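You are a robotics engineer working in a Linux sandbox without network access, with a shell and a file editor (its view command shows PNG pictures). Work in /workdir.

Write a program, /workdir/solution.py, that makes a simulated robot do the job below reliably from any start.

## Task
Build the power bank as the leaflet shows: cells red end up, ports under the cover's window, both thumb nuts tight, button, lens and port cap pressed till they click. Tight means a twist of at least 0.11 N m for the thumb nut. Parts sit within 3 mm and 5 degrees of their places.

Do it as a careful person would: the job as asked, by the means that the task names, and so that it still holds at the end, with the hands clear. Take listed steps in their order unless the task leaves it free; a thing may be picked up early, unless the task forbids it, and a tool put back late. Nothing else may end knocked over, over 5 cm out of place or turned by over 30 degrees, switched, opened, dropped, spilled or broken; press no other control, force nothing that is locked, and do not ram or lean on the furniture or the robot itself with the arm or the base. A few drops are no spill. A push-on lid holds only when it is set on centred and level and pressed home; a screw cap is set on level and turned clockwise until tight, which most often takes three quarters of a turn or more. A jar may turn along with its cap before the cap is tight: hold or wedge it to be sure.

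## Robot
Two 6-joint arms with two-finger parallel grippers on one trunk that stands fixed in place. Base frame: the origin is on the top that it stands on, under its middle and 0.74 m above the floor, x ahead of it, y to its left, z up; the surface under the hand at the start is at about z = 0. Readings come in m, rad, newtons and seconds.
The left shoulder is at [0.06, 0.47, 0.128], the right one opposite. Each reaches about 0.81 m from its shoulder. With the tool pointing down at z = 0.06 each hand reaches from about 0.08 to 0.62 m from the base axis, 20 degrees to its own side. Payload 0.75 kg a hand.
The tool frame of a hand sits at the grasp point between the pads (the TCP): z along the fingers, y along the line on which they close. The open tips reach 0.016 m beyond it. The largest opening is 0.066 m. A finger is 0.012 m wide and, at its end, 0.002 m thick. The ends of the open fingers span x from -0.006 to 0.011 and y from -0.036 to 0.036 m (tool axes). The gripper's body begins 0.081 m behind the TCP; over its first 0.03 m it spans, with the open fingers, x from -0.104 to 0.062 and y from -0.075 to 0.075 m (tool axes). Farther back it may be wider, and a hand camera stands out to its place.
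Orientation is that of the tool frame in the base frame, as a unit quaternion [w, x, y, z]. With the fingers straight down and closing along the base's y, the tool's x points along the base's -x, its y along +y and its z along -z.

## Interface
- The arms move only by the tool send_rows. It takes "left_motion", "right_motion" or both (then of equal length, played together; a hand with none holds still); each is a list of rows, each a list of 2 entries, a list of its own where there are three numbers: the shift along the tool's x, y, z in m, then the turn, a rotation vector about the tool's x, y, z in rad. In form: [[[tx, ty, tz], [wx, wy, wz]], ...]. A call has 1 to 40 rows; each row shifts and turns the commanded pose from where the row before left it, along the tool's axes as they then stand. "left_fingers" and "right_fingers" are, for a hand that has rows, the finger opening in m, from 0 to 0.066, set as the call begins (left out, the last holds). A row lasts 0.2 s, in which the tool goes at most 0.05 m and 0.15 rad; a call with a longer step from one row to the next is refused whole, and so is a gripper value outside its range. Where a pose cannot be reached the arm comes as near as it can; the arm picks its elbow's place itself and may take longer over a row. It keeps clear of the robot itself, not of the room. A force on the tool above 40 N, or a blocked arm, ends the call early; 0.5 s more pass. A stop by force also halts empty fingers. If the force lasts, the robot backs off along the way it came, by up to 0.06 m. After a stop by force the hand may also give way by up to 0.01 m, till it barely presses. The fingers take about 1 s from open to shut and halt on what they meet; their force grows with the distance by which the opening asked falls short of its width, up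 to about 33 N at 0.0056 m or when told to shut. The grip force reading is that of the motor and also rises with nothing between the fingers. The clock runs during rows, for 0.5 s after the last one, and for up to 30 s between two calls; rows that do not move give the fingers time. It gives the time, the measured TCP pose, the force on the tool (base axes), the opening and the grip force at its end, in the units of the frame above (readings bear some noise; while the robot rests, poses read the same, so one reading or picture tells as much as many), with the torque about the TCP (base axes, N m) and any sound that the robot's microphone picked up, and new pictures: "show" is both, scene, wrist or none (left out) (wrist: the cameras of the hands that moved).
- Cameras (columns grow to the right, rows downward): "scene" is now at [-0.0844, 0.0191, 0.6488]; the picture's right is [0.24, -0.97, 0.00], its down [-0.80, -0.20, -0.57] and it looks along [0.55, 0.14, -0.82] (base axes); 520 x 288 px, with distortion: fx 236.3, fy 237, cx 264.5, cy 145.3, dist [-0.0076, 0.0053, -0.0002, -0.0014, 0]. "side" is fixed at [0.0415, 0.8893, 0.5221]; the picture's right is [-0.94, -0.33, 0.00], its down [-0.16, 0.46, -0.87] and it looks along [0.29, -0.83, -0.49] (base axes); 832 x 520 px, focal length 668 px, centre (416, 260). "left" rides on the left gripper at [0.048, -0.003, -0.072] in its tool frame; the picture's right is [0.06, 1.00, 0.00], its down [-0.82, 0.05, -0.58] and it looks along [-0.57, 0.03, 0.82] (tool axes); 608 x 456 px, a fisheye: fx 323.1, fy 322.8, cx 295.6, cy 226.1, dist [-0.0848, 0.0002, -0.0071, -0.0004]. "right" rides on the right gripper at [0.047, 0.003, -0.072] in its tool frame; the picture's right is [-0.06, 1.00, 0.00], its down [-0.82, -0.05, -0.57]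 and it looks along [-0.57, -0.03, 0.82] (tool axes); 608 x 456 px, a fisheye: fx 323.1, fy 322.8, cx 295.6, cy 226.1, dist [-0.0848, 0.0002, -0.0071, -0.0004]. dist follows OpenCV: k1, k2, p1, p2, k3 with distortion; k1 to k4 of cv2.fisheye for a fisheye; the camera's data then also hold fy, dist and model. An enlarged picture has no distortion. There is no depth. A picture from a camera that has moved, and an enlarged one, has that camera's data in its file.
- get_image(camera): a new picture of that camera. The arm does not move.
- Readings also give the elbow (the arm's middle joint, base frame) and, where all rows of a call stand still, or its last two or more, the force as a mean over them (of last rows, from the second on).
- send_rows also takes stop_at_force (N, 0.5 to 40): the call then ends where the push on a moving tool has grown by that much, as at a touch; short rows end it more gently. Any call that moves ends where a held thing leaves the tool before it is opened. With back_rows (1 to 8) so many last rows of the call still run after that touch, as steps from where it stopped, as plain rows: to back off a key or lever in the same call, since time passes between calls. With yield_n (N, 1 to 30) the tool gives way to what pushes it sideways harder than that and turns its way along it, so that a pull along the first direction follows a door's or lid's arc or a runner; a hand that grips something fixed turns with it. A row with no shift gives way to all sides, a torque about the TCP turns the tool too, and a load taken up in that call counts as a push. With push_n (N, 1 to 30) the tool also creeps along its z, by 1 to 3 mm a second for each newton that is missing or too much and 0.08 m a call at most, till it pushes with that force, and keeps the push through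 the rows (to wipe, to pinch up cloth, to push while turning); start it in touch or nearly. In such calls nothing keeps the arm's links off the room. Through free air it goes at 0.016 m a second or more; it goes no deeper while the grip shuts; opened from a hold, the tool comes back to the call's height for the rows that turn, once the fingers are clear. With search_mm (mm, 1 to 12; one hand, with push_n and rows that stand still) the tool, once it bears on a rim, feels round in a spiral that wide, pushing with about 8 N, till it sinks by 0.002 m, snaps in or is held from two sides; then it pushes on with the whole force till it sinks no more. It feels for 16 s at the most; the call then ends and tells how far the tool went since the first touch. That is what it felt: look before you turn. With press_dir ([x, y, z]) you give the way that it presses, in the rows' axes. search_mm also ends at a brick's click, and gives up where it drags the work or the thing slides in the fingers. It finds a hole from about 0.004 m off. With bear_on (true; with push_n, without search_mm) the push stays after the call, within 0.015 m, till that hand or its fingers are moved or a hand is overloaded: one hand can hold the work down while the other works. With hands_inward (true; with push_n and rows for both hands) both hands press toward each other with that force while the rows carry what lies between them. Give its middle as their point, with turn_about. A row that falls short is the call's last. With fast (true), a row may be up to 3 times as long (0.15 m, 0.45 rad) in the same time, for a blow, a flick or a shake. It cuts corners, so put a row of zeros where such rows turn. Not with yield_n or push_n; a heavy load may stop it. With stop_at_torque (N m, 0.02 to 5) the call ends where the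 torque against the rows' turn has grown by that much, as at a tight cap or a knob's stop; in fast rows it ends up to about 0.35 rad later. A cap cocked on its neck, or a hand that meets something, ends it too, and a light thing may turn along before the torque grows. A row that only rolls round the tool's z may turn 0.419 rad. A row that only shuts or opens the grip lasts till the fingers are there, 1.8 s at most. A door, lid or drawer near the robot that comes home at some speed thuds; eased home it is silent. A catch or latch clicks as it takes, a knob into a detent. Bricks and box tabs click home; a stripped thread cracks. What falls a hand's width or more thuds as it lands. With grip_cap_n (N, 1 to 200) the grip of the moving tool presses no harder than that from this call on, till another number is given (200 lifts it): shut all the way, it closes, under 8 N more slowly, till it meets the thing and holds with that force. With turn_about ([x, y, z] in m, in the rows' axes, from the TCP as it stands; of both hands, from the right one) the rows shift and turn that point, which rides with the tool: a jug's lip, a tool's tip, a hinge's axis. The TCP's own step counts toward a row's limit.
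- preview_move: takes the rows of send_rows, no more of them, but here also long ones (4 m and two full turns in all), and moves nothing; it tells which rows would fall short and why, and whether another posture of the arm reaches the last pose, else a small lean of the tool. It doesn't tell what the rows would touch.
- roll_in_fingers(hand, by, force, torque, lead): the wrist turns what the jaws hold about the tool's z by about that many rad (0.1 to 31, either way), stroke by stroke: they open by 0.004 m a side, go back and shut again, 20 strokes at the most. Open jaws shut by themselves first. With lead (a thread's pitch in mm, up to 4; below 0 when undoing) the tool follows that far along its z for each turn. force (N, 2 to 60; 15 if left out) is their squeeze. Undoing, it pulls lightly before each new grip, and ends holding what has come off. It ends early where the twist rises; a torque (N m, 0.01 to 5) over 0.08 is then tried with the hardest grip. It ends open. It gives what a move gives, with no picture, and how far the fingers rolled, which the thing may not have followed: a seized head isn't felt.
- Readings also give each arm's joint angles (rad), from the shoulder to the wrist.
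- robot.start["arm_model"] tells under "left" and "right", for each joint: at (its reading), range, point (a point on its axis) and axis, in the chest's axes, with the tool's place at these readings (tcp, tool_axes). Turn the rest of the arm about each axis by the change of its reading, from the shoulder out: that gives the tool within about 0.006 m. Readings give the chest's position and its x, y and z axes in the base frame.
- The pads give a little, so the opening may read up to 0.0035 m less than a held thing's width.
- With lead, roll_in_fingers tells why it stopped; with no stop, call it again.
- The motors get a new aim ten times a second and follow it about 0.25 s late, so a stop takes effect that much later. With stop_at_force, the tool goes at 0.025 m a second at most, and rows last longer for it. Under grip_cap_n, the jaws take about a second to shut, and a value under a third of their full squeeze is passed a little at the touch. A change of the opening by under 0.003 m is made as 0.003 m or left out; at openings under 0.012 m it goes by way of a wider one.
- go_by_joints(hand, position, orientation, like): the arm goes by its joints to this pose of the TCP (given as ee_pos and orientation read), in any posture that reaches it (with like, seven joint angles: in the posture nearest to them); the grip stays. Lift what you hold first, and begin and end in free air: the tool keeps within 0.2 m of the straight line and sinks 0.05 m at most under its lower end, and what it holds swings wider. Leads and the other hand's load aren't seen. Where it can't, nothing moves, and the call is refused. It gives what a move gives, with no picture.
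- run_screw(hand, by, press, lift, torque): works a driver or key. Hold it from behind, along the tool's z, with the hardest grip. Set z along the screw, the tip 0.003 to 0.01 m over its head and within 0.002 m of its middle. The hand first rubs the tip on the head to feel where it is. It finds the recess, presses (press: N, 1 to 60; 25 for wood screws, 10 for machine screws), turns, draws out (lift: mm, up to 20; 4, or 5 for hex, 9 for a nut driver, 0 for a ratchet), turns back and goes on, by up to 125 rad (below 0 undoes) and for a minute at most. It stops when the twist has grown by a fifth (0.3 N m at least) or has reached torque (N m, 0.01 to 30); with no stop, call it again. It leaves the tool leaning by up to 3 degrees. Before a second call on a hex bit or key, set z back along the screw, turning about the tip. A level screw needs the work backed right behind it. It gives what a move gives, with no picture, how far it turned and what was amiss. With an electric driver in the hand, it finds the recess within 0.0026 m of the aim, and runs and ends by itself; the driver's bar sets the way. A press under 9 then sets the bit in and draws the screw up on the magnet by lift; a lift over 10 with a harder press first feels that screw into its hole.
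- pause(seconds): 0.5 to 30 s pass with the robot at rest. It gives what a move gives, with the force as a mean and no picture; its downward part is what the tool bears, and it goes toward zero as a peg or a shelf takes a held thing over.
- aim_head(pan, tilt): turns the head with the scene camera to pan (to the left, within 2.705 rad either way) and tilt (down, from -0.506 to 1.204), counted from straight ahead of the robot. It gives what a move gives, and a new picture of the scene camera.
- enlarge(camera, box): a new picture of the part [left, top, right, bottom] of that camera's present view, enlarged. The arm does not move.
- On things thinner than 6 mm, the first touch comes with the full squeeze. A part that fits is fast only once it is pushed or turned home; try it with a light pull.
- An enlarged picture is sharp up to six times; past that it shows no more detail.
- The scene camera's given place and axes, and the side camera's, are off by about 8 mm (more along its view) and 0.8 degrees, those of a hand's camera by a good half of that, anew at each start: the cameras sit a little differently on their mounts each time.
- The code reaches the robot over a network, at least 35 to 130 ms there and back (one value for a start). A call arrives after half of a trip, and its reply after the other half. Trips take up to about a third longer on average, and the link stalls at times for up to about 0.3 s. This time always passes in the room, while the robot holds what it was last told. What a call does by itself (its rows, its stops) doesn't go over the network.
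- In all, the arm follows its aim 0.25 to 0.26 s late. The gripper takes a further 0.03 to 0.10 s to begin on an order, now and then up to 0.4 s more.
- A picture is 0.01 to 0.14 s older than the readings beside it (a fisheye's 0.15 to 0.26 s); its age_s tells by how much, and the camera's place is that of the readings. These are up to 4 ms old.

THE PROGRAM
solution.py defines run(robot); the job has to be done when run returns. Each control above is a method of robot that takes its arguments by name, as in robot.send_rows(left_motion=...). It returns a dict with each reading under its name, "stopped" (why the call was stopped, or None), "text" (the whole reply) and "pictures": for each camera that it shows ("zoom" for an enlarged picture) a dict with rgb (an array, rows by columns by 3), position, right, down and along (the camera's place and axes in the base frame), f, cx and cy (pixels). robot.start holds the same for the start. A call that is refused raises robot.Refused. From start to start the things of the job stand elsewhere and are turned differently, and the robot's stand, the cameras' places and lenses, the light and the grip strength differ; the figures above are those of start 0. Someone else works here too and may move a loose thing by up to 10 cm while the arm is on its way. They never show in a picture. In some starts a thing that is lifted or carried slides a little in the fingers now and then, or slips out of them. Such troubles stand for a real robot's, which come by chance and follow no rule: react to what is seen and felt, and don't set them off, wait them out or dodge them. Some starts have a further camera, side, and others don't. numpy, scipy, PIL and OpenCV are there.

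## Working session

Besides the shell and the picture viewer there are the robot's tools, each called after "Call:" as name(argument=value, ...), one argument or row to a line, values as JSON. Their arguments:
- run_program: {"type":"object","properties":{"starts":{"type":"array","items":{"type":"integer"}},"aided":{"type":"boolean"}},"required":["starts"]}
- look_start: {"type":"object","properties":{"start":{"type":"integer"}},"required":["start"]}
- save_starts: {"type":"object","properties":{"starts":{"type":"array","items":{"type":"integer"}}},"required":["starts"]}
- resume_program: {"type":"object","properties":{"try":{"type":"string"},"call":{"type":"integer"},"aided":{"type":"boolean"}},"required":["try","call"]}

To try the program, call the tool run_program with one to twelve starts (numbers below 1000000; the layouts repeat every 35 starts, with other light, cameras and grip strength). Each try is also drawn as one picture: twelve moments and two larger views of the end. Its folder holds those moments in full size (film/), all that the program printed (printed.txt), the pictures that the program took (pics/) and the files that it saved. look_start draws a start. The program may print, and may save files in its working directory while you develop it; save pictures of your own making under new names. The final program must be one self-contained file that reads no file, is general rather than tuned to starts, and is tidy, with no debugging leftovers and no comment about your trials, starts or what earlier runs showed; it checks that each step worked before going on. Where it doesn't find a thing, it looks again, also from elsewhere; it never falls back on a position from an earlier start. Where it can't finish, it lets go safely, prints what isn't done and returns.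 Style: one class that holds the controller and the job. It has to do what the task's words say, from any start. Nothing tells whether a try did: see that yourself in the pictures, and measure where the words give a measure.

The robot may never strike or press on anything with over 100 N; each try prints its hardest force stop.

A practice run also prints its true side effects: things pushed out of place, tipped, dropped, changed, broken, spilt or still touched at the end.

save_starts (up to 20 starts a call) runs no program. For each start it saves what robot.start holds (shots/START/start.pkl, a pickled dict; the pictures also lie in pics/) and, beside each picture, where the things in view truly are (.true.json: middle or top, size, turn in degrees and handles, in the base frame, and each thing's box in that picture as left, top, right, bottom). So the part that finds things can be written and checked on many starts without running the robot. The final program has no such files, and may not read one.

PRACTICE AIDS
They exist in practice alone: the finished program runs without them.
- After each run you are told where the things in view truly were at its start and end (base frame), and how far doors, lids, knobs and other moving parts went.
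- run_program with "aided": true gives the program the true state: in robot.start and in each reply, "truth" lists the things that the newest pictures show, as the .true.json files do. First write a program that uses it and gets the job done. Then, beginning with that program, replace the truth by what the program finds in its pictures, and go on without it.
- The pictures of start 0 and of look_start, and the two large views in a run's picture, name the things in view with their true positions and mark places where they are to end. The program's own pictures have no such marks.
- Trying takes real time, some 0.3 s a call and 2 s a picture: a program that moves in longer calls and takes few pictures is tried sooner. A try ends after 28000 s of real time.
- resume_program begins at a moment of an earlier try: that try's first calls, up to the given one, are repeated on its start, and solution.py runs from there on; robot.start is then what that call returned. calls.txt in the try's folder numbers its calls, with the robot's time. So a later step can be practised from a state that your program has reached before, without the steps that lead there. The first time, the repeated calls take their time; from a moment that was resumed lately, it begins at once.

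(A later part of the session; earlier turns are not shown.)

```bash
cd /workdir; cat src/a_geom.py
```

```text
"""Builds the power bank of the leaflet with two soft arms and their hand cameras.

All places are in the frame of the kit's mat (z up, the long sides along y). The
head camera finds the mat roughly; each hand camera then calibrates its own arm
against the mat. Every part is found by its colour and measured by fitting its
edges, once where it lies and once more in the hand.
"""
from itertools import zip_longest
from types import SimpleNamespace

import cv2
import numpy as np
from scipy.spatial import KDTree
from scipy.spatial.transform import Rotation

MM = 0.001
DEG = np.pi / 180

# ---------------------------------------------------------------- frames


def frame(place=(0, 0, 0), turn=(0, 0, 0)):
    """A rigid transform from a place and a rotation vector."""
    pose = np.eye(4)
    pose[:3, :3] = cv2.Rodrigues(np.array(turn, float))[0]
    pose[:3, 3] = place
    return pose


def shifted(pose, x=0.0, y=0.0, z=0.0):
    return frame((x, y, z)) @ pose


def inverse(pose):
    out = np.eye(4)
    out[:3, :3] = pose[:3, :3].T
    out[:3, 3] = -out[:3, :3] @ pose[:3, 3]
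    return out


def turn_of(pose):
    return Rotation.from_matrix(pose[:3, :3]).as_rotvec()


def yaw_of(pose):
    return np.arctan2(pose[1, 0] - pose[0, 1], pose[0, 0] + pose[1, 1])


def tilt_of(pose):
    return np.arccos(np.clip(pose[2, 2], -1, 1))


def gap(start, end):
    """The shift and the turn from one pose to another, in the axes they are given in."""
    return np.r_[end[:3, 3] - start[:3, 3], turn_of(end[:3, :3] @ start[:3, :3].T)]


def step(start, end):
    """The same in the axes of the first pose."""
    return gap(np.eye(4), inverse(start) @ end)


def between(start, end, part):
    shift, turn = np.split(gap(start, end) * part, 2)
    pose = frame(turn=turn) @ start
    pose[:3, 3] = start[:3, 3] + shift
    return pose


def carried(pose, points):
    return np.asarray(points) @ pose[:3, :3].T + pose[:3, 3]


def slopes(function, values):
    """The pose that a function gives and its derivative by each of the values."""
    pose = function(values)
    columns = [gap(pose, function(values + 1e-6 * unit)) for unit in np.eye(len(values))]
    return pose, np.array(columns).T / 1e-6


def tool_pose(place, yaw, lean=0.0, tip=0.0):
    """Fingers down. At yaw 0 the camera is on the -x side; a lean lowers it."""
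    return frame(place, (0, 0, yaw)) @ frame(turn=(0, np.pi - lean, 0)) @ frame(turn=(tip, 0, 0))


# ---------------------------------------------------------------- the arms

SHOULDER = np.array([0.06, 0.47, 0.1268])
UPPER_ARM = (0.05955, 0.0, 0.3)
FOREARM, HAND = 0.3, 0.1985
JOINT_LOW = np.array([-2.9, -1.7, 0.25, -2.0, 0.25, -2.95])
JOINT_HIGH = np.array([2.9, 1.15, 3.0, 2.0, 2.15, 2.95])
OPEN = 0.066
PAD = np.array([0.0025, 0.0, 0.011])      # where the fingers touch what they hold, in the tool frame
FINGER_CORNERS = np.array([(x, y, z) for z, xs, ys in ((16.5, (-4.5, 9.5), (0, 2.8)), (-28, (-24, 25), (2.5, 22)),
                                                       (-50, (-29, 30), (3.5, 27))) for x in xs for y in ys]) * MM
HAND_CORNERS = np.array([(x, y, z) for xs, ys, z in (((0.03, 0.064), 0.02, -0.068), ((-0.104, 0.062), 0.075, -0.081))
                         for x in xs for y in (ys, -ys)])


def forward(side, q):
    pose = frame(SHOULDER * (1, side, 1), (0, 0, -side * q[0])) @ frame(turn=(0, q[1], 0))
    pose = pose @ frame(UPPER_ARM, (0, q[2], 0)) @ frame((0, 0, FOREARM), (0, 0, -side * q[3]))
    return pose @ frame(turn=(0, q[4], 0)) @ frame((0, 0, HAND), (0, 0, -side * q[5]))


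def joints_for(side, pose):
    wrist = pose[:3, 3] - HAND * pose[:3, 2] - SHOULDER * (1, side, 1)
    upper, kink = np.linalg.norm(UPPER_ARM), np.arctan2(UPPER_ARM[0], UPPER_ARM[2])
    bend = np.arccos(np.clip((wrist @ wrist - upper ** 2 - FOREARM ** 2) / (2 * upper * FOREARM), -1, 1))
    heading = np.arctan2(wrist[1], wrist[0])
    shoulder = (np.arctan2(np.hypot(wrist[0], wrist[1]), wrist[2]) - kink
                - np.arctan2(FOREARM * np.sin(bend), upper + FOREARM * np.cos(bend)))
    forearm = frame(turn=(0, 0, heading)) @ frame(turn=(0, shoulder + bend + kink, 0))
    rest = forearm[:3, :3].T @ pose[:3, :3]
    return np.array([-side * heading, shoulder, bend + kink, -side * np.arctan2(rest[1, 2], rest[0, 2]),
                     np.arccos(np.clip(rest[2, 2], -1, 1)), -side * np.arctan2(rest[2, 1], -rest[2, 0])])


def friction_lag(side, q, way):
    """How far each joint stays behind its aim after moving the given way (-1, 0 or 1)."""
    radius = np.linalg.norm((forward(side, q)[:3, 3] - SHOULDER * (1, side, 1))[:2])
    width = np.array([0.003, 0.003 + 0.038 * radius, 0.008, 0.0025, 0.004, 0.0035])
    return way * width - (0, 0.052 * radius, 0.007, 0, 0, 0)


def finger_points(opening):
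    """The corners of the two fingers, in the tool frame."""
    corners = FINGER_CORNERS + (0, opening / 2, 0)
    return corners, corners * (1, -1, 1)


def hand_distance(points, narrowest, widest):
    """How far points in the tool frame are from the hand, as its fingers go between two openings."""
    x, y, back = points[:, 0], np.abs(points[:, 1]), 0.0165 - points[:, 2]
    fingers = np.max([-back, 0.92 * (np.abs(x - PAD[0]) - 0.007 - np.minimum(0.42 * back, 0.023)),
                      narrowest / 2 - y, 0.92 * (y - widest / 2 - 0.0028 - 0.43 * back)], axis=0)
    camera = np.max([0.0845 - back, np.abs(x - 0.047) - 0.017, y - 0.02], axis=0)
    body = np.max([0.0975 - back, np.abs(x + 0.021) - 0.083, y - 0.075], axis=0)
    return np.min([fingers, camera, body], axis=0)


# ---------------------------------------------------------------- cameras


def make_view(picture, pose, hidden=()):
    """A picture with its lens and pose. Hidden holds corner sets, in the camera's frame, of what blocks it."""
    model = picture.get("model")
    view = SimpleNamespace(
        pose=pose, any_step=0.0, model=model, dist=picture.get("dist"), rgb=np.asarray(picture["rgb"], np.uint8),
        focal=np.array([picture["f"], picture.get("fy", picture["f"])]),
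        centre=np.array([picture["cx"], picture["cy"]], float))
    view.smooth = cv2.GaussianBlur(view.rgb.astype(np.float32), (0, 0), 0.7)
    view.clear = np.zeros(view.rgb.shape[:2], np.uint8)
    view.clear[3:-3, 3:-3] = 1
    if model == "fisheye":
        rows, columns = np.indices(view.clear.shape)
        view.clear[np.hypot(columns - view.centre[0], rows - view.centre[1]) > 0.92 * view.focal[0]] = 0
    for corners in hidden:
        hide(view, corners)
    return view


def hide(view, corners):
    """Masks out what lies behind the hull of these points of the camera's frame."""
    corners = corners[corners[:, 2] > 0.01]
    if len(corners) > 2:
        order = cv2.convexHull((corners[:, :2] / corners[:, 2:]).astype(np.float32), returnPoints=False)[:, 0]
        border = np.linspace(corners[order], corners[np.roll(order, -1)], 8, endpoint=False, axis=1).reshape(-1, 3)
        cv2.fillPoly(view.clear, [np.clip(pixels(view, border, np.eye(4)), -9999, 9999).astype(np.int32)], 0)


def conceal(views, points):
    for view in views:
        hide(view, carried(inverse(view.pose), points))


def given_pose(picture):
    pose = frame(picture["position"])
    axes = np.array([picture["right"], picture["down"], picture["along"]]).T
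    pose[:3, :3] = Rotation.from_matrix(axes).as_matrix()
    return pose


def pixels(view, points, pose=None):
    """Where points appear in a view."""
    local = carried(inverse(view.pose if pose is None else pose), points)
    if view.model == "fisheye":
        off_axis = np.maximum(np.hypot(local[..., 0], local[..., 1]), 1e-9)
        angle = np.minimum(np.arctan2(off_axis, local[..., 2]), 1.3)
        flat = local[..., :2] * (angle * np.polyval([*view.dist[::-1], 1], angle ** 2) / off_axis)[..., None]
    else:
        flat = local[..., :2] / np.maximum(local[..., 2:], 1e-3)
        if view.model == "radial":
            flat = flat * np.polyval([*view.dist[1::-1], 1], np.minimum((flat ** 2).sum(-1, keepdims=True), 4))
    return flat * view.focal + view.centre


def sample(image, spots, blend=cv2.INTER_LINEAR):
    grid = spots.reshape(len(spots), -1, 2).astype(np.float32)
    return cv2.remap(image, grid, None, blend).reshape(spots.shape[:-1] + image.shape[2:])


def in_sight(view, spots):
    return sample(view.clear, spots, cv2.INTER_NEAREST) > 0


# ---------------------------------------------------------------- edges
# An edge sample is a row of twelve: its place, its direction, the way to the inside,
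# and the colour by which the inside exceeds the outside.

BRIGHT = np.array([0.33, 0.33, 0.33])
REDDER = np.array([1.0, 0.0, 0.0])
WARM = np.array([0.7, 0.0, -0.7])
RED = np.array([0.7, -0.7, 0.0])
GREEN = np.array([0.0, 0.7, -0.7])
BLACK = np.array([0.0, -0.5, -0.8])
UP = np.array([0.0, 0.0, 1.0])


def edge_rows(places, directions, inward, colour):
    return np.hstack([np.broadcast_to(column, np.shape(places)) for column in (places, directions, inward, colour)])


def circle(radius, count=24, centre=(0, 0)):
    """A plan outline: points and their outward normals."""
    angles = (np.arange(count) + 0.5) * 2 * np.pi / count
    outward = np.c_[np.cos(angles), np.sin(angles), np.zeros(count)]
    return radius * outward + (*centre, 0), outward


def rectangle(half_x, half_y, spacing=3 * MM, centre=(0, 0), corner=1 * MM):
    points, normals = [], []
    for outward, reach, half in (((1, 0), half_x, half_y), ((0, 1), half_y, half_x),
                                 ((-1, 0), half_x, half_y), ((0, -1), half_y, half_x)):
        for along in np.linspace(corner - half, half - corner, max(2, int(2 * half / spacing))):
            points.append((outward[0] * reach - outward[1] * along, outward[1] * reach + outward[0] * along, 0))
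            normals.append((*outward, 0))
    return np.array(points) + (*centre, 0), np.array(normals, float)


def rim(outline, height, colour):
    points, outward = outline
    return edge_rows(points + height * UP, np.cross(UP, outward), -outward, colour)


def silhouette(outline, bottom, top, colour, eye, fillet=0.0):
    """The upper and lower border of an upright prism with rounded edges, as the eye sees it."""
    points, outward = outline
    out, borders = ((eye - points) * outward).sum(1), []
    for height, way in ((top, 1), (bottom, -1)):
        over = way * (eye[2] - height)
        slant = np.arctan2(np.abs(out), abs(over))[:, None]
        edges = rim(outline, height, colour)
        edges[:, :3] += fillet * ((np.cos(slant) - 1) * outward + way * (np.sin(slant) - 1) * UP)
        edges[:, 6:9] -= way * UP
        borders.append(edges[(out > 0) != (over > 0)])
    return np.vstack(borders)


def flanks(radius, bottom, top, colour, eye, count=12, centre=(0, 0)):
    """The two sides of an upright cylinder, as the eye sees them."""
    toward = eye[:2] - centre
    distance = np.linalg.norm(toward)
    if distance < 1.5 * radius:
        return np.zeros((0, 12))
    angles = np.arctan2(toward[1], toward[0]) + np.arccos(radius / distance) * np.repeat((1, -1), count)
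    outward = np.c_[np.cos(angles), np.sin(angles), 0 * angles]
    heights = np.tile(np.linspace(bottom, top, count), 2)[:, None]
    return edge_rows(radius * outward + (*centre, 0) + heights * UP, UP, -outward, colour)


def cylinder(radius, bottom, top, colour, eye, fillet=0.0, centre=(0, 0)):
    count = int(np.clip((top - bottom) / (1.5 * MM), 3, 20))
    return np.vstack([silhouette(circle(radius, 32, centre), bottom, top, colour, eye, fillet),
                      flanks(radius, bottom + MM, top - MM, colour, eye, count, centre)])


def block(half_x, half_y, bottom, top, colour, eye, rounding=0.2 * MM):
    """The outline of an upright block with rounded corners, as the eye sees it."""
    edges = [silhouette(rectangle(half_x, half_y, corner=rounding + MM), bottom, top, colour, eye)]
    for corner in ((1, 1), (1, -1), (-1, 1), (-1, -1)):
        sides = flanks(rounding, bottom + MM, top - MM, colour, eye, int((top - bottom) / (3 * MM)),
                       (np.array([half_x, half_y]) - rounding) * corner)
        edges.append(sides[np.all(sides[:, 6:8] * corner < 0, axis=1)])
    return np.vstack(edges)


def clear_of(edges, eye, radius, bottom, top):
    """The samples that the eye sees neither before nor behind an upright cylinder."""
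    sight = (eye - edges[:, :3]) / np.linalg.norm(eye - edges[:, :3], axis=1, keepdims=True)
    line = edges[:, None, :3] + np.linspace(-0.02, 0.02, 41)[:, None] * sight[:, None]
    return edges[~np.any((np.hypot(line[..., 0], line[..., 1]) < radius) & (line[..., 2] > bottom) & (line[..., 2] < top), axis=1)]


def placed(pose, edges):
    turn = pose[:3, :3].T
    return np.hstack([carried(pose, edges[:, :3]), edges[:, 3:6] @ turn, edges[:, 6:9] @ turn, edges[:, 9:]])


def edges_in(view, model, pose):
    """The model's samples that the view shows, with their pixels and their inward normals there."""
    camera = inverse(pose) @ view.pose
    edges = model(camera[:3, 3])
    spots = pixels(view, edges[:, :3], camera)
    seen = in_sight(view, spots) & ((edges[:, :3] - camera[:3, 3]) @ camera[:3, 2] > 0.02)
    edges, spots = edges[seen], spots[seen]
    along = pixels(view, edges[:, :3] + 1e-4 * edges[:, 3:6], camera) - spots
    inward = pixels(view, edges[:, :3] + 1e-4 * edges[:, 6:9], camera) - spots
    normals = along[:, ::-1] * (1, -1) / (np.linalg.norm(along, axis=1, keepdims=True) + 1e-12)
    return edges, spots, normals * np.sign((normals * inward).sum(1, keepdims=True))


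def nearest_steps(view, edges, spots, normals, reach):
    """For each sample, how far along its normal the picture has its colour step, and whether it has one."""
    offsets = np.arange(-np.ceil(reach) - 1.5, np.ceil(reach) + 1.6, 0.5)
    lines = spots[:, None] + offsets[:, None] * normals[:, None]
    profile = sample(view.smooth, lines)
    change, offsets = profile[:, 4:] - profile[:, :-4], offsets[2:-2]
    rise = np.maximum((change * edges[:, None, 9:]).sum(2), view.any_step * np.linalg.norm(change, axis=2))
    weighted = np.sqrt(np.maximum(rise, 0)) * np.exp(-0.3 * (offsets / reach) ** 2)
    peak = (rise[:, 1:-1] >= rise[:, :-2]) & (rise[:, 1:-1] >= rise[:, 2:])
    best = np.argmax(weighted[:, 1:-1] * peak, axis=1) + 1
    each = np.arange(len(edges))
    before, top, after = rise[each, best - 1], rise[each, best], rise[each, best + 1]
    found = peak[each, best - 1] & (top > 5)
    return offsets[best] + 0.25 * (before - after) / np.minimum(before - 2 * top + after, -1e-6), found


def edge_misses(views, model, pose, pixel_reach, reach):
    """For the samples that have an edge within reach: how each moves with the pose, its miss and
    the reach, in pixels. Also gives the number of samples in sight."""
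    found_rows, total = [np.zeros((0, 8))], 0
    for view in views:
        edges, spots, normals = edges_in(view, model, pose)
        if len(edges):
            camera = inverse(pose) @ view.pose
            width = pixel_reach + reach * view.focal[0] / np.median(np.linalg.norm(edges[:, :3] - camera[:3, 3], axis=1))
            miss, found = nearest_steps(view, edges, spots, normals, width)
            moved = pixels(view, edges[:, None, :3] + 1e-5 * np.eye(3), camera) - spots[:, None]
            slope = (moved * normals[:, None]).sum(2) / 1e-5
            found_rows.append(np.c_[slope, np.cross(edges[:, :3], slope), miss, np.full(len(miss), width)][found])
            total += len(edges)
    rows = np.vstack(found_rows)
    return rows[:, :6], rows[:, 6], rows[:, 7], total


def fit(views, model, pose, spread, reach):
    """Fits a model's pose to the views, from a pose that is off by about spread (six, in the mat's axes).

    Reach is how far off the edges may be at first. Gives the pose, the information that the pictures
    hold about it, the share of the model's samples that have an edge, and their lead over the others.
    """
    axes = np.kron(np.eye(2), pose[:3, :3])
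    first, prior = pose, axes.T @ np.diag(np.asarray(spread, float) ** -2) @ axes
    for narrowing in (1, 0.7, 0.45, 0.3, 0.15, 0.05, 0):
        rows, misses, widths, _ = edge_misses(views, model, pose, 1.5, 0.15 * MM + narrowing * reach)
        change, so_far = np.zeros(6), step(first, pose)
        for _ in range(4):
            weights = 1 / (1 + (4 * (misses - rows @ change) / widths) ** 2) / (0.3 * widths) ** 2
            information = rows.T @ (rows * weights[:, None])
            change = np.linalg.solve(information + prior, rows.T @ (weights * misses) - prior @ so_far)
        pose = pose @ frame(change[:3], change[3:])
    _, misses, widths, total = edge_misses(views, model, pose, 1.0, 0.5 * MM)
    hits = (np.abs(misses) < 0.6 * widths).sum()
    return SimpleNamespace(pose=pose, information=information, share=hits / max(total, 12), lead=2 * hits - total, count=total)


def scan(view, model, poses, reach, count=4):
    """Slides each pose over the table by up to reach and gives the poses whose edges match best."""
    distance = np.linalg.norm(poses[0][:3, 3] - view.pose[:3, 3])
    pitch = max(1.5 * distance / view.focal[0], reach / 18)
    blur = pitch * view.focal[0] / distance
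    image = cv2.GaussianBlur(view.smooth, (0, 0), 0.7 * blur)
    axis = np.arange(-np.ceil(reach / pitch), np.ceil(reach / pitch) + 1) * pitch
    shifts = np.array([(x, y, 0) for x in axis for y in axis])
    ranked = []
    for pose in poses:
        edges, _, normals = edges_in(view, model, pose)
        thin = slice(None, None, 1 + len(edges) // 250)
        edges, normals = placed(pose, edges[thin]), normals[thin]
        if len(edges) < 6:
            continue
        spots = pixels(view, edges[:, None, :3] + shifts)
        across = 1.2 * blur * normals[:, None]
        rise = ((sample(image, spots + across) - sample(image, spots - across)) * edges[:, None, 9:]).sum(2)
        score = (np.tanh(rise / 25) * in_sight(view, spots)).mean(0).reshape(len(axis), -1).astype(np.float32)
        for index in np.flatnonzero(score == cv2.dilate(score, np.ones((5, 5)))):
            ranked.append((score.flat[index], shifted(pose, *shifts[index])))
    return [pose for _, pose in sorted(ranked, key=lambda entry: -entry[0])[:count]]


def grid(low, high, grain, height=0.0):
    xs, ys = np.meshgrid(np.arange(low[0], high[0], grain), np.arange(low[1], high[1], grain), indexing="ij")
    return np.dstack([xs, ys, np.full_like(xs, height)])


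def mosaic(views, places):
    """The colours of places, mostly from the nearest and steepest views, and which of the places are in sight."""
    total, weights = 0.0, 0.0
    for view in views:
        spots, ray = pixels(view, places), view.pose[:3, 3] - places
        weight = in_sight(view, spots) * (ray @ view.pose[:3, 2] < 0) * (ray[..., 2] / (ray ** 2).sum(2)) ** 3
        total, weights = total + weight[..., None] * sample(view.smooth, spots), weights + weight
    return total / (weights[..., None] + 1e-9), weights > 0


def matches(views, model, rests, floor, count):
    """Tries a model, in each of its resting poses, all over the floor (a grid of places) and gives
    the best matches of its outline, as seen from above, with the mosaic at the outline's height."""
    grain, margin, size = floor[1, 0, 0] - floor[0, 0, 0], 50, floor.shape[:2]
    gradients, rises = {}, {}
    best, chosen = np.zeros(size, np.float32), np.zeros(size, int)
    for index, rest in enumerate(rests):
        edges = placed(rest, model(carried(inverse(rest), UP)))
        edges = edges[np.abs(edges[:, 5]) < 0.7]
        edges = edges[::1 + len(edges) // 130]
        level = round(np.median(edges[:, 2]) / (4 * MM))
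        if level not in gradients:
            colours, shown = mosaic(views, floor + 4 * MM * level * UP)
            inside = cv2.erode(shown.astype(np.uint8), np.ones((3, 3)))[..., None]
            gradients[level] = [slope * inside for slope in np.gradient(colours, axis=(0, 1))]
        score = np.zeros(size, np.float32)
        normals = np.cross(edges[:, 3:6], UP)
        normals *= np.sign((normals * edges[:, 6:9]).sum(1, keepdims=True))
        headings = np.round(np.arctan2(normals[:, 1], normals[:, 0]) / (np.pi / 8)) % 16 * np.pi / 8
        for (i, j), heading, colour in zip(np.round(edges[:, :2] / grain).astype(int) + margin, headings, edges[:, 9:]):
            key = level, heading, tuple(colour)
            if key not in rises:
                rise = (np.cos(heading) * gradients[level][0] + np.sin(heading) * gradients[level][1]) @ colour
                rises[key] = np.pad(np.tanh(rise / 12).astype(np.float32), margin)
            score += rises[key][i:i + size[0], j:j + size[1]]
        score /= len(edges)
        chosen[score > best] = index
        best = np.maximum(best, score)
    peaks = np.argwhere((best == cv2.dilate(best, np.ones((9, 9)))) & (best > 0.1))
    peaks = peaks[np.argsort(-best[tuple(peaks.T)])[:count]]
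    return [(best[i, j], shifted(rests[chosen[i, j]], *floor[i, j])) for i, j in peaks]
```

```bash
cd /workdir; cat src/b_kit.py
```

```text
# ---------------------------------------------------------------- the kit
# A part's frame lies in the middle of its underside, with z up and y along its length.

MAT_LOW, MAT_HIGH, MAT_TOP = np.array([0.208, -0.140]), np.array([0.478, 0.480]), 0.008
BASE = np.array([0.308, 0.170, 0.016])            # the middle of the base plate's top
RODS = ((0, 0.052), (0, -0.052))                  # from the middle of any part of the stack
ROD_TOP = 0.123
HOLES = [(x * 0.0106, y * 0.0106) for x in (1, -1) for y in (-3, -1, 1, 3)]
WINDOW, BUTTON_POST, LENS_POST = (0, 0.018), (0, -0.012), (0, -0.030)
RESTS = {"plate": (0.251, 0.010, 0.020), "board": (0.331, 0.010, 0.020), "cover": (0.418, 0.010, 0.020)}
SOCKETS = [(x, y) for x in (0.248, 0.300) for y in (0.29, 0.34, 0.39, 0.44)]
PINS = [(x, -0.092) for x in (0.243, 0.288, 0.333, 0.378)]


def bore(radius, height, eye, end):
    """The mouth of a bore in a part's top (end 1) or underside (end -1), if the eye sees it well."""
    steep = end * (eye[2] - height) > 0.35 * np.hypot(*eye[:2])
    return rim(circle(radius, 16), height, -BRIGHT)[:16 * steep]


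def cage_edges(eye):
    return np.vstack([block(23 * MM, 44 * MM, 0, 40 * MM, REDDER, eye)]
                     + [rim(circle(9.4 * MM, 14, hole), 40 * MM, -BRIGHT) for hole in HOLES])


def cell_edges(eye):
    edges = [cylinder(9 * MM, 0, 64.2 * MM, GREEN, eye, 1 * MM)]
    if eye[2] > 70 * MM:
        edges += [rim(circle(7 * MM), 64.2 * MM, RED), silhouette(circle(3.6 * MM, 16), 64.2 * MM, 65 * MM, -RED, eye)]
    return np.vstack(edges)


def plate_edges(eye):
    return np.vstack([silhouette(rectangle(22 * MM, 57 * MM), 0, 4 * MM, WARM, eye)]
                     + [rim(rectangle(4.1 * MM, 38.15 * MM, centre=(x, 0)), 4 * MM, -WARM) for x in (-0.0106, 0.0106)]
                     + [rim(circle(2.45 * MM, 10, rod), 4 * MM, -REDDER) for rod in RODS])


def spacer_edges(eye):
    ends = [bore(2.23 * MM, (5.8 + 4.8 * end) * MM, eye, end) for end in (1, -1)]
    return np.vstack([cylinder(6 * MM, 0, 11.6 * MM, REDDER, eye, 0.3 * MM), *ends])


def board_edges(eye):
    chips = (((14.1, -7.2), (5.4, 5.4), 5.6), ((0.2, -12.3), (3.9, 3.9), 7.2), ((-13.7, -23.3), (4.05, 5.05), 2.6))
    return np.vstack([silhouette(rectangle(*np.multiply(half, MM), 1.3 * MM, np.multiply(centre, MM)),
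                                 1.6 * MM, top * MM, BLACK, eye) for centre, half, top in chips]
                     + [rim(rectangle(7.1 * MM, 2.7 * MM, 1.3 * MM, (0, y)), 11.5 * MM, REDDER) for y in (0.0261, 0.0101)]
                     + [rim(circle(2.45 * MM, 12, rod), 1.6 * MM, -BRIGHT) for rod in RODS])


def case_edges(eye):
    return np.vstack([block(29 * MM, 61 * MM, 0, 92 * MM, WARM, eye, 3 * MM),
                      rim(rectangle(27 * MM, 59 * MM, corner=3 * MM), 92 * MM, -REDDER)])


def cover_edges(eye):
    return np.vstack([silhouette(rectangle(29 * MM, 61 * MM, corner=2 * MM), 0, 3.5 * MM, BLACK, eye),
                      cylinder(3 * MM, 3.5 * MM, 9 * MM, BRIGHT, eye, 0.5 * MM, BUTTON_POST),
                      cylinder(4.5 * MM, 3.5 * MM, 9 * MM, BRIGHT, eye, 0.5 * MM, LENS_POST)])


def nut_edges(eye):
    return np.vstack([clear_of(cylinder(8.9 * MM, 3 * MM, 13 * MM, WARM, eye, 0.3 * MM), eye, 5.5 * MM, 0, 3 * MM),
                      clear_of(cylinder(5.5 * MM, 0, 3 * MM, WARM, eye, 0.2 * MM), eye, 9 * MM, 3 * MM, 13 * MM),
                      bore(2.28 * MM, 13 * MM, eye, 1), bore(2.28 * MM, 0, eye, -1)])


def cap_edges(eye):
    return np.vstack([silhouette(rectangle(11.5 * MM, 18 * MM, 1.5 * MM), 4 * MM, 5.5 * MM, REDDER, eye),
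                      rim(rectangle(5.8 * MM, 11.8 * MM, 2 * MM, corner=2 * MM), 14.7 * MM, REDDER)])


def button_edges(eye):
    return np.vstack([cylinder(6.5 * MM, 0, 12 * MM, RED, eye, 1 * MM), bore(3.2 * MM, 0, eye, -1)])


def lens_edges(eye):
    return np.vstack([cylinder(8 * MM, 0, 12 * MM, WARM, eye, 1 * MM), bore(4.7 * MM, 0, eye, -1)])


def rod_edges(eye, rods=RODS):
    """The threaded ends of the rods, with their round tips, in the base's frame."""
    edges, angles = [], np.linspace(0.05, 0.95, 12)[:, None] * np.pi
    for rod in rods:
        middle = np.array([*rod, ROD_TOP - BASE[2] - 2 * MM])
        sight = (middle - eye) / np.linalg.norm(middle - eye)
        across = np.cross(sight, UP) / np.hypot(*sight[:2])
        outward = np.cos(angles) * across + np.sin(angles) * np.cross(across, sight)
        edges += [edge_rows(middle + 2 * MM * outward, np.cross(sight, outward), -outward, BRIGHT),
                  flanks(2 * MM, middle[2] - 9 * MM, middle[2], BRIGHT, eye, 6, rod)]
    return np.vstack(edges)


def mat_edges(eye):
    """What lies fixed on the mat before the work begins: its border, the base's contacts and rods, the plate."""
    middle, half = (MAT_LOW + MAT_HIGH) / 2, (MAT_HIGH - MAT_LOW) / 2
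    border = silhouette(rectangle(*half, 8 * MM, middle, 15 * MM), 0, MAT_TOP, -GREEN, eye, 2 * MM)
    border[border[:, 6] > 0.5, 9:] = (-0.4, -0.5, 0.9)
    dots = np.vstack([rim(circle(5.1 * MM, 12, hole), 0, BRIGHT) for hole in HOLES])
    base = [dots[np.abs(dots[:, 7]) < 0.8]] + [flanks(2 * MM, 0.03, 0.1, WARM, eye - BASE, 16, rod) for rod in RODS]
    return np.vstack([border, placed(frame(BASE), np.vstack(base)),
                      placed(frame(RESTS["plate"]), plate_edges(eye - RESTS["plate"]))])


def skin(outline, bottom, top, spacing=4 * MM):
    """Points on the sides of an upright prism."""
    return np.vstack([outline[0] + height * UP for height in np.linspace(bottom, top, int((top - bottom) / spacing) + 2)])


def grip(height, angle, along=0.0, pad=PAD, yaw=-90):
    """The hand's pose on a part, closing along the part's x and leaning from its z by an angle, and what speaks against it."""
    return SimpleNamespace(pose=tool_pose((0, along, height), yaw * DEG, angle * DEG) @ frame(-np.array(pad)),
                           cost=0.03 * abs(along) + 0.2 * (pad[2] - PAD[2]) + 0.3 * abs(pad[0] - PAD[0]))


def kind(name, edges, size, height, width=None, squeeze=33, turns=None, hue=None, slack=0):
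    """A kind of part. Size is a diameter and a height, or three lengths, in mm. The fingers take it at height and
    span width there. Turns is how many times round it looks the same, hue its shares of red, green and blue,
    and slack how far from its middle it may be held."""
    size, round_part = np.array(size) * MM, len(size) == 2
    outline = circle(size[0] / 2, 20) if round_part else rectangle(*size[:2] / 2, corner=0)
    flips = [frame((0, 0, size[-1]), (0, np.pi, 0))] * (edges is spacer_edges)
    turns = turns or (24 if round_part else 2)
    return SimpleNamespace(
        name=name, edges=edges, round=round_part, height=size[-1], half=size[[0, -2]] / 2, hue=hue,
        width=width * MM if width else size[0], squeeze=squeeze, skin=skin(outline, 0, size[-1]),
        alike=[flip @ frame(turn=(0, 0, 2 * np.pi * turn / turns)) for flip in [np.eye(4)] + flips for turn in range(turns)],
        grips=[grip(height * MM, lean, along * MM, yaw=yaw) for along in sorted({0, slack, -slack})
               for lean in (0, 8, -8, 16, -16, 24, -24) for yaw in (-90, 90)[:1 + (turns == 1)]]
        + [grip(height * MM, 0, pad=PAD + (aside, 0, 0)) for aside in (-2.5 * MM, 2.5 * MM) if round_part])


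CAGE = kind("cage", cage_edges, (46, 88, 40), 32, slack=21)
CELL = kind("cell", cell_edges, (18, 65), 59)
PLATE = kind("plate", plate_edges, (44, 114, 4), 2)
SPACER = kind("spacer", spacer_edges, (12, 11.6), 7.5, hue=(33, 33, 33))
BOARD = kind("board", board_edges, (44, 114, 1.6), 0.8, turns=1)
CASE = kind("case", case_edges, (58, 122, 92), 82, squeeze=15, slack=25)
COVER = kind("cover", cover_edges, (58, 122, 4), 2.5, turns=1)
NUT = kind("thumb nut", nut_edges, (18, 13), 9, hue=(46, 38, 15))
CAP = kind("port cap", cap_edges, (23, 36, 14.7), 11.5, width=12, hue=(29, 32, 38))
BUTTON = kind("button", button_edges, (13, 12), 7.5, hue=(60, 20, 20))
LENS = kind("lens", lens_edges, (16, 12), 7.5, hue=(42, 39, 18))
NUT.skin = np.vstack([skin(circle(5.5 * MM, 20), 0, 0)[:20], skin(circle(9 * MM, 20), 3 * MM, NUT.height)])
SCREWING = SimpleNamespace(pose=grip(10.5 * MM, 0, pad=PAD * UP).pose, cost=0.0)      # the nut on the axis of the wrist


def resting(kind, yaw, tilt=0, lift=0.0):
    """A part's pose with its middle over the origin and its lowest point at the lift. Angles are in degrees."""
    pose = frame(turn=(0, 0, yaw * DEG)) @ frame(turn=(tilt * DEG, 0, 0)) @ frame(-kind.height / 2 * UP)
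    return shifted(pose, z=lift - carried(pose, kind.skin)[:, 2].min())


def standing(kind, lifts=(0.0,)):
    return [resting(kind, yaw, 0, lift) for lift in lifts for yaw in range(0, 360 // len(kind.alike), 15 if kind.round else 4)]


def toppled(kind, tilt=90, spacing=30):
    return [resting(kind, yaw, tilt) for yaw in range(0, 360, spacing)]


def middle_of(kind, pose):
    return carried(pose, kind.height / 2 * UP)


def turning_grips(kind, angles):
    """Grips across a round part that does not stand, some with the very ends of the fingers."""
    waist, reaches = (0.046, (0.011, 0.0135)) if kind is CELL else (0.008 if kind is NUT else kind.height / 2, (0.011, 0.014, 0.0165))
    return [grip(waist, way * angle, pad=(PAD[0], 0, reach)) for angle in angles for way in (1, -1) for reach in reaches]


# What is sought, from large to small: a kind, the ways it may rest, its hue, and whether it takes a close look.
SOUGHT = ([(kind, standing(kind), None, False) for kind in (CASE, CAGE)]
          + [(kind, standing(kind, (0.012, 0.0)), None, False) for kind in (COVER, PLATE, BOARD)]
          + [(CELL, standing(CELL), None, False), (CELL, toppled(CELL, 90, 6)[:30], (23, 47, 29), True),
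             (CAP, standing(CAP)[::2], CAP.hue, True)]
          + [(kind, standing(kind) + toppled(kind), kind.hue, True) for kind in (BUTTON, LENS, NUT, SPACER)])

# What stands on the mat for good: the rods, the base in its nest, the sockets, rests and pins, and the mat's edge.
# Beside it: the phones and their cables.
FIXTURES = np.vstack(
    [skin(circle(2 * MM, 6, BASE[:2] + rod), BASE[2], ROD_TOP) for rod in RODS]
    + [skin(rectangle(0.04, 0.072, centre=BASE[:2]), MAT_TOP, 0.02)]
    + [skin(circle(0.012, 20, socket), MAT_TOP, 0.024, 0.01) for socket in SOCKETS]
    + [skin(rectangle(0.013, 0.003, centre=(x, y + end)), MAT_TOP, z) for x, y, z in RESTS.values() for end in (-0.034, 0.034)]
    + [skin(circle(2 * MM, 6, pin), MAT_TOP, 0.017) for pin in PINS]
    + [rectangle(*(MAT_HIGH - MAT_LOW) / 2 - inset, 2 * MM, (MAT_HIGH + MAT_LOW) / 2)[0] + (MAT_TOP - drop) * UP
       for inset, drop in ((0, 2 * MM), (2 * MM, 0))]
    + [skin(rectangle(0.09, 0.04, 0.006, (0.52, -0.206)), 0.004, 0.026, 0.008),
       skin(rectangle(0.095, 0.04, 0.005, (0.295, -0.213)), 0.003, 0.005)])
LETTERING = skin(rectangle(0.006, 0.08, centre=(0.22, 0.17)), MAT_TOP, MAT_TOP)
ARM_FOOT = np.vstack([skin(circle(0.1, 90), 0.004, 0.02, 0.01), skin(circle(0.06, 50), 0.02, 0.15, 0.01)])


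def floor_under(points):
    return MAT_TOP * np.all((points[..., :2] > MAT_LOW) & (points[..., :2] < MAT_HIGH), axis=-1)


def before_leaflet(points):
    """How far points are in front of the leaflet, which leans back behind the mat."""
    return 0.88 * (0.495 - points[:, 0]) + 0.47 * points[:, 2]


def settled(kind, pose):
    """The pose, put level and down on the floor where it is nearly so."""
    tilt, level = tilt_of(pose) / DEG, 90 * round(tilt_of(pose) / DEG / 90)
    if abs(tilt - level) < 7:
        tilt = level
    elif not kind.round:
        return pose
    rest = resting(kind, (np.arctan2(pose[0, 2], -pose[1, 2]) if kind.round else yaw_of(pose)) / DEG, tilt)
    place = np.subtract(*(carried(each, 0.8 * kind.height * UP) for each in (pose, rest)))
    place[2] = next((floor for floor in (0, MAT_TOP) if abs(place[2] - floor) < 2.5 * MM), place[2])
    return shifted(rest, *place)


def stage(kind, place, height, entry, guide=None, drop=0, crowd=0):
    """A step of the leaflet. Heights are in mm over the base plate: that of the part's underside at the end, and
    where it first meets its guide. Guide gives the edges, in the base's frame, that show past the held part.
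    A part with a drop is let go that much above its seat, where the fingers have no room. Crowd is how far
    its neighbours rise above the entry."""
    return SimpleNamespace(kind=kind, seat=frame((*place, height * MM)), entry=(entry - height) * MM, guide=guide,
                           drop=drop * MM, crowd=crowd * MM)


def hole_guide(hole):
    return lambda eye: rim(circle(9.4 * MM, 40, hole), 40 * MM, -BRIGHT)


def rod_guide(rod):
    return lambda eye: rod_edges(eye, [rod])


def cover_guide(eye):
    cover = frame((0, 0, 92 * MM))
    return placed(cover, cover_edges(eye - cover[:3, 3]))


STAGES = ([stage(CAGE, (0, 0), 0, 5)]
          + [stage(CELL, hole, 0, 40, hole_guide(hole), drop=12, crowd=25) for hole in HOLES]
          + [stage(PLATE, (0, 0), 65, 107)]
          + [stage(SPACER, rod, 69, 107, rod_guide(rod)) for rod in RODS]
          + [stage(BOARD, (0, 0), 80.6, 107), stage(CASE, (0, 0), 0, 82.5), stage(COVER, (0, 0), 92, 107, drop=7.5)]
          + [stage(NUT, rod, 96, 107, rod_guide(rod)) for rod in RODS]
          + [stage(CAP, WINDOW, 92, 96, cover_guide), stage(BUTTON, BUTTON_POST, 96, 101, cover_guide),
             stage(LENS, LENS_POST, 96, 101, cover_guide)])



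# ---------------------------------------------------------------- telling the parts


def same_place(part, kind, pose, tolerance):
    return np.linalg.norm((middle_of(part.kind, part.pose) - middle_of(kind, pose))[:2]) < tolerance


def loose_part(kind, found):
    """The part that a fit shows, if the fit is good."""
    return SimpleNamespace(kind=kind, pose=settled(kind, found.pose), sure=True) if found.share > 0.52 else None


def likeness(views, kind, pose, hue):
    """How well the colour of a part's upper side agrees with a hue, from 0 to 1."""
    points = carried(pose, kind.skin)
    points = points[points[:, 2] > points[:, 2].max() - 2 * MM]
    colour = np.median(mosaic(views, 0.35 * points.mean(0) + 0.65 * points[None])[0][0], axis=0)
    return np.exp(-np.sum((100 * colour / (colour.sum() + 1) - hue) ** 2) / 150)


def candidates(views, kind, rests, hue, floor, count):
    """The likeliest poses for so many parts of a kind, with a few to spare."""
    if not count:
        return []
    rated = [(score * (likeness(views, kind, pose, hue) if hue else 1), pose)
             for score, pose in matches(views, kind.edges, rests, floor, 30 if hue else count + 2)]
    return [pose for score, pose in sorted(rated, key=lambda entry: -entry[0])[:count + 3] if score > (0.35 if hue else 0.25)]


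def identify(views, kind, pose, note):
    """Tries the ways in which a part, or one of a like colour, may rest at about this pose, and gives the best."""
    guesses, middle = [], middle_of(kind, pose)
    floors = {float(floor_under(middle + 0.008 * side)) for side in np.r_[np.eye(3), -np.eye(3)]}
    for each in (NUT, LENS) if kind is NUT or kind is LENS else (kind,):
        if each is CELL:
            rests = [resting(each, np.arctan2(pose[0, 2], -pose[1, 2]) / DEG + turn, 90) for turn in (0, 180)] + standing(each)
        elif each.round:
            rests = standing(each) + toppled(each) + [resting(each, 0, 180)] + toppled(each, 43, 45) * (each is NUT)
        else:
            rests = [resting(each, yaw_of(pose) / DEG + turn) for turn in (-8, 0, 8)]
        for rest in rests:
            for floor in floors:
                for start in scan(views[0], each.edges, [shifted(rest, *middle[:2], floor)], 6 * MM, 1):
                    guesses.append((each, fit(views, each.edges, start, (0.003, 0.003, 0.0015, 0.06, 0.06, 0.2), 1.5 * MM)))
    guesses.sort(key=lambda guess: -guess[1].lead)
    note("identify", kind.name, middle * 1000, ["%s t%.0f y%.0f z%.0f %.2f %d" % (k.name[:4], tilt_of(f.pose) / DEG, np.arctan2(f.pose[0, 2], -f.pose[1, 2]) / DEG, 1000 * middle_of(k, f.pose)[2], f.share, f.lead) for k, f in guesses[:5]])
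    return loose_part(*guesses[0]) if guesses else None
```

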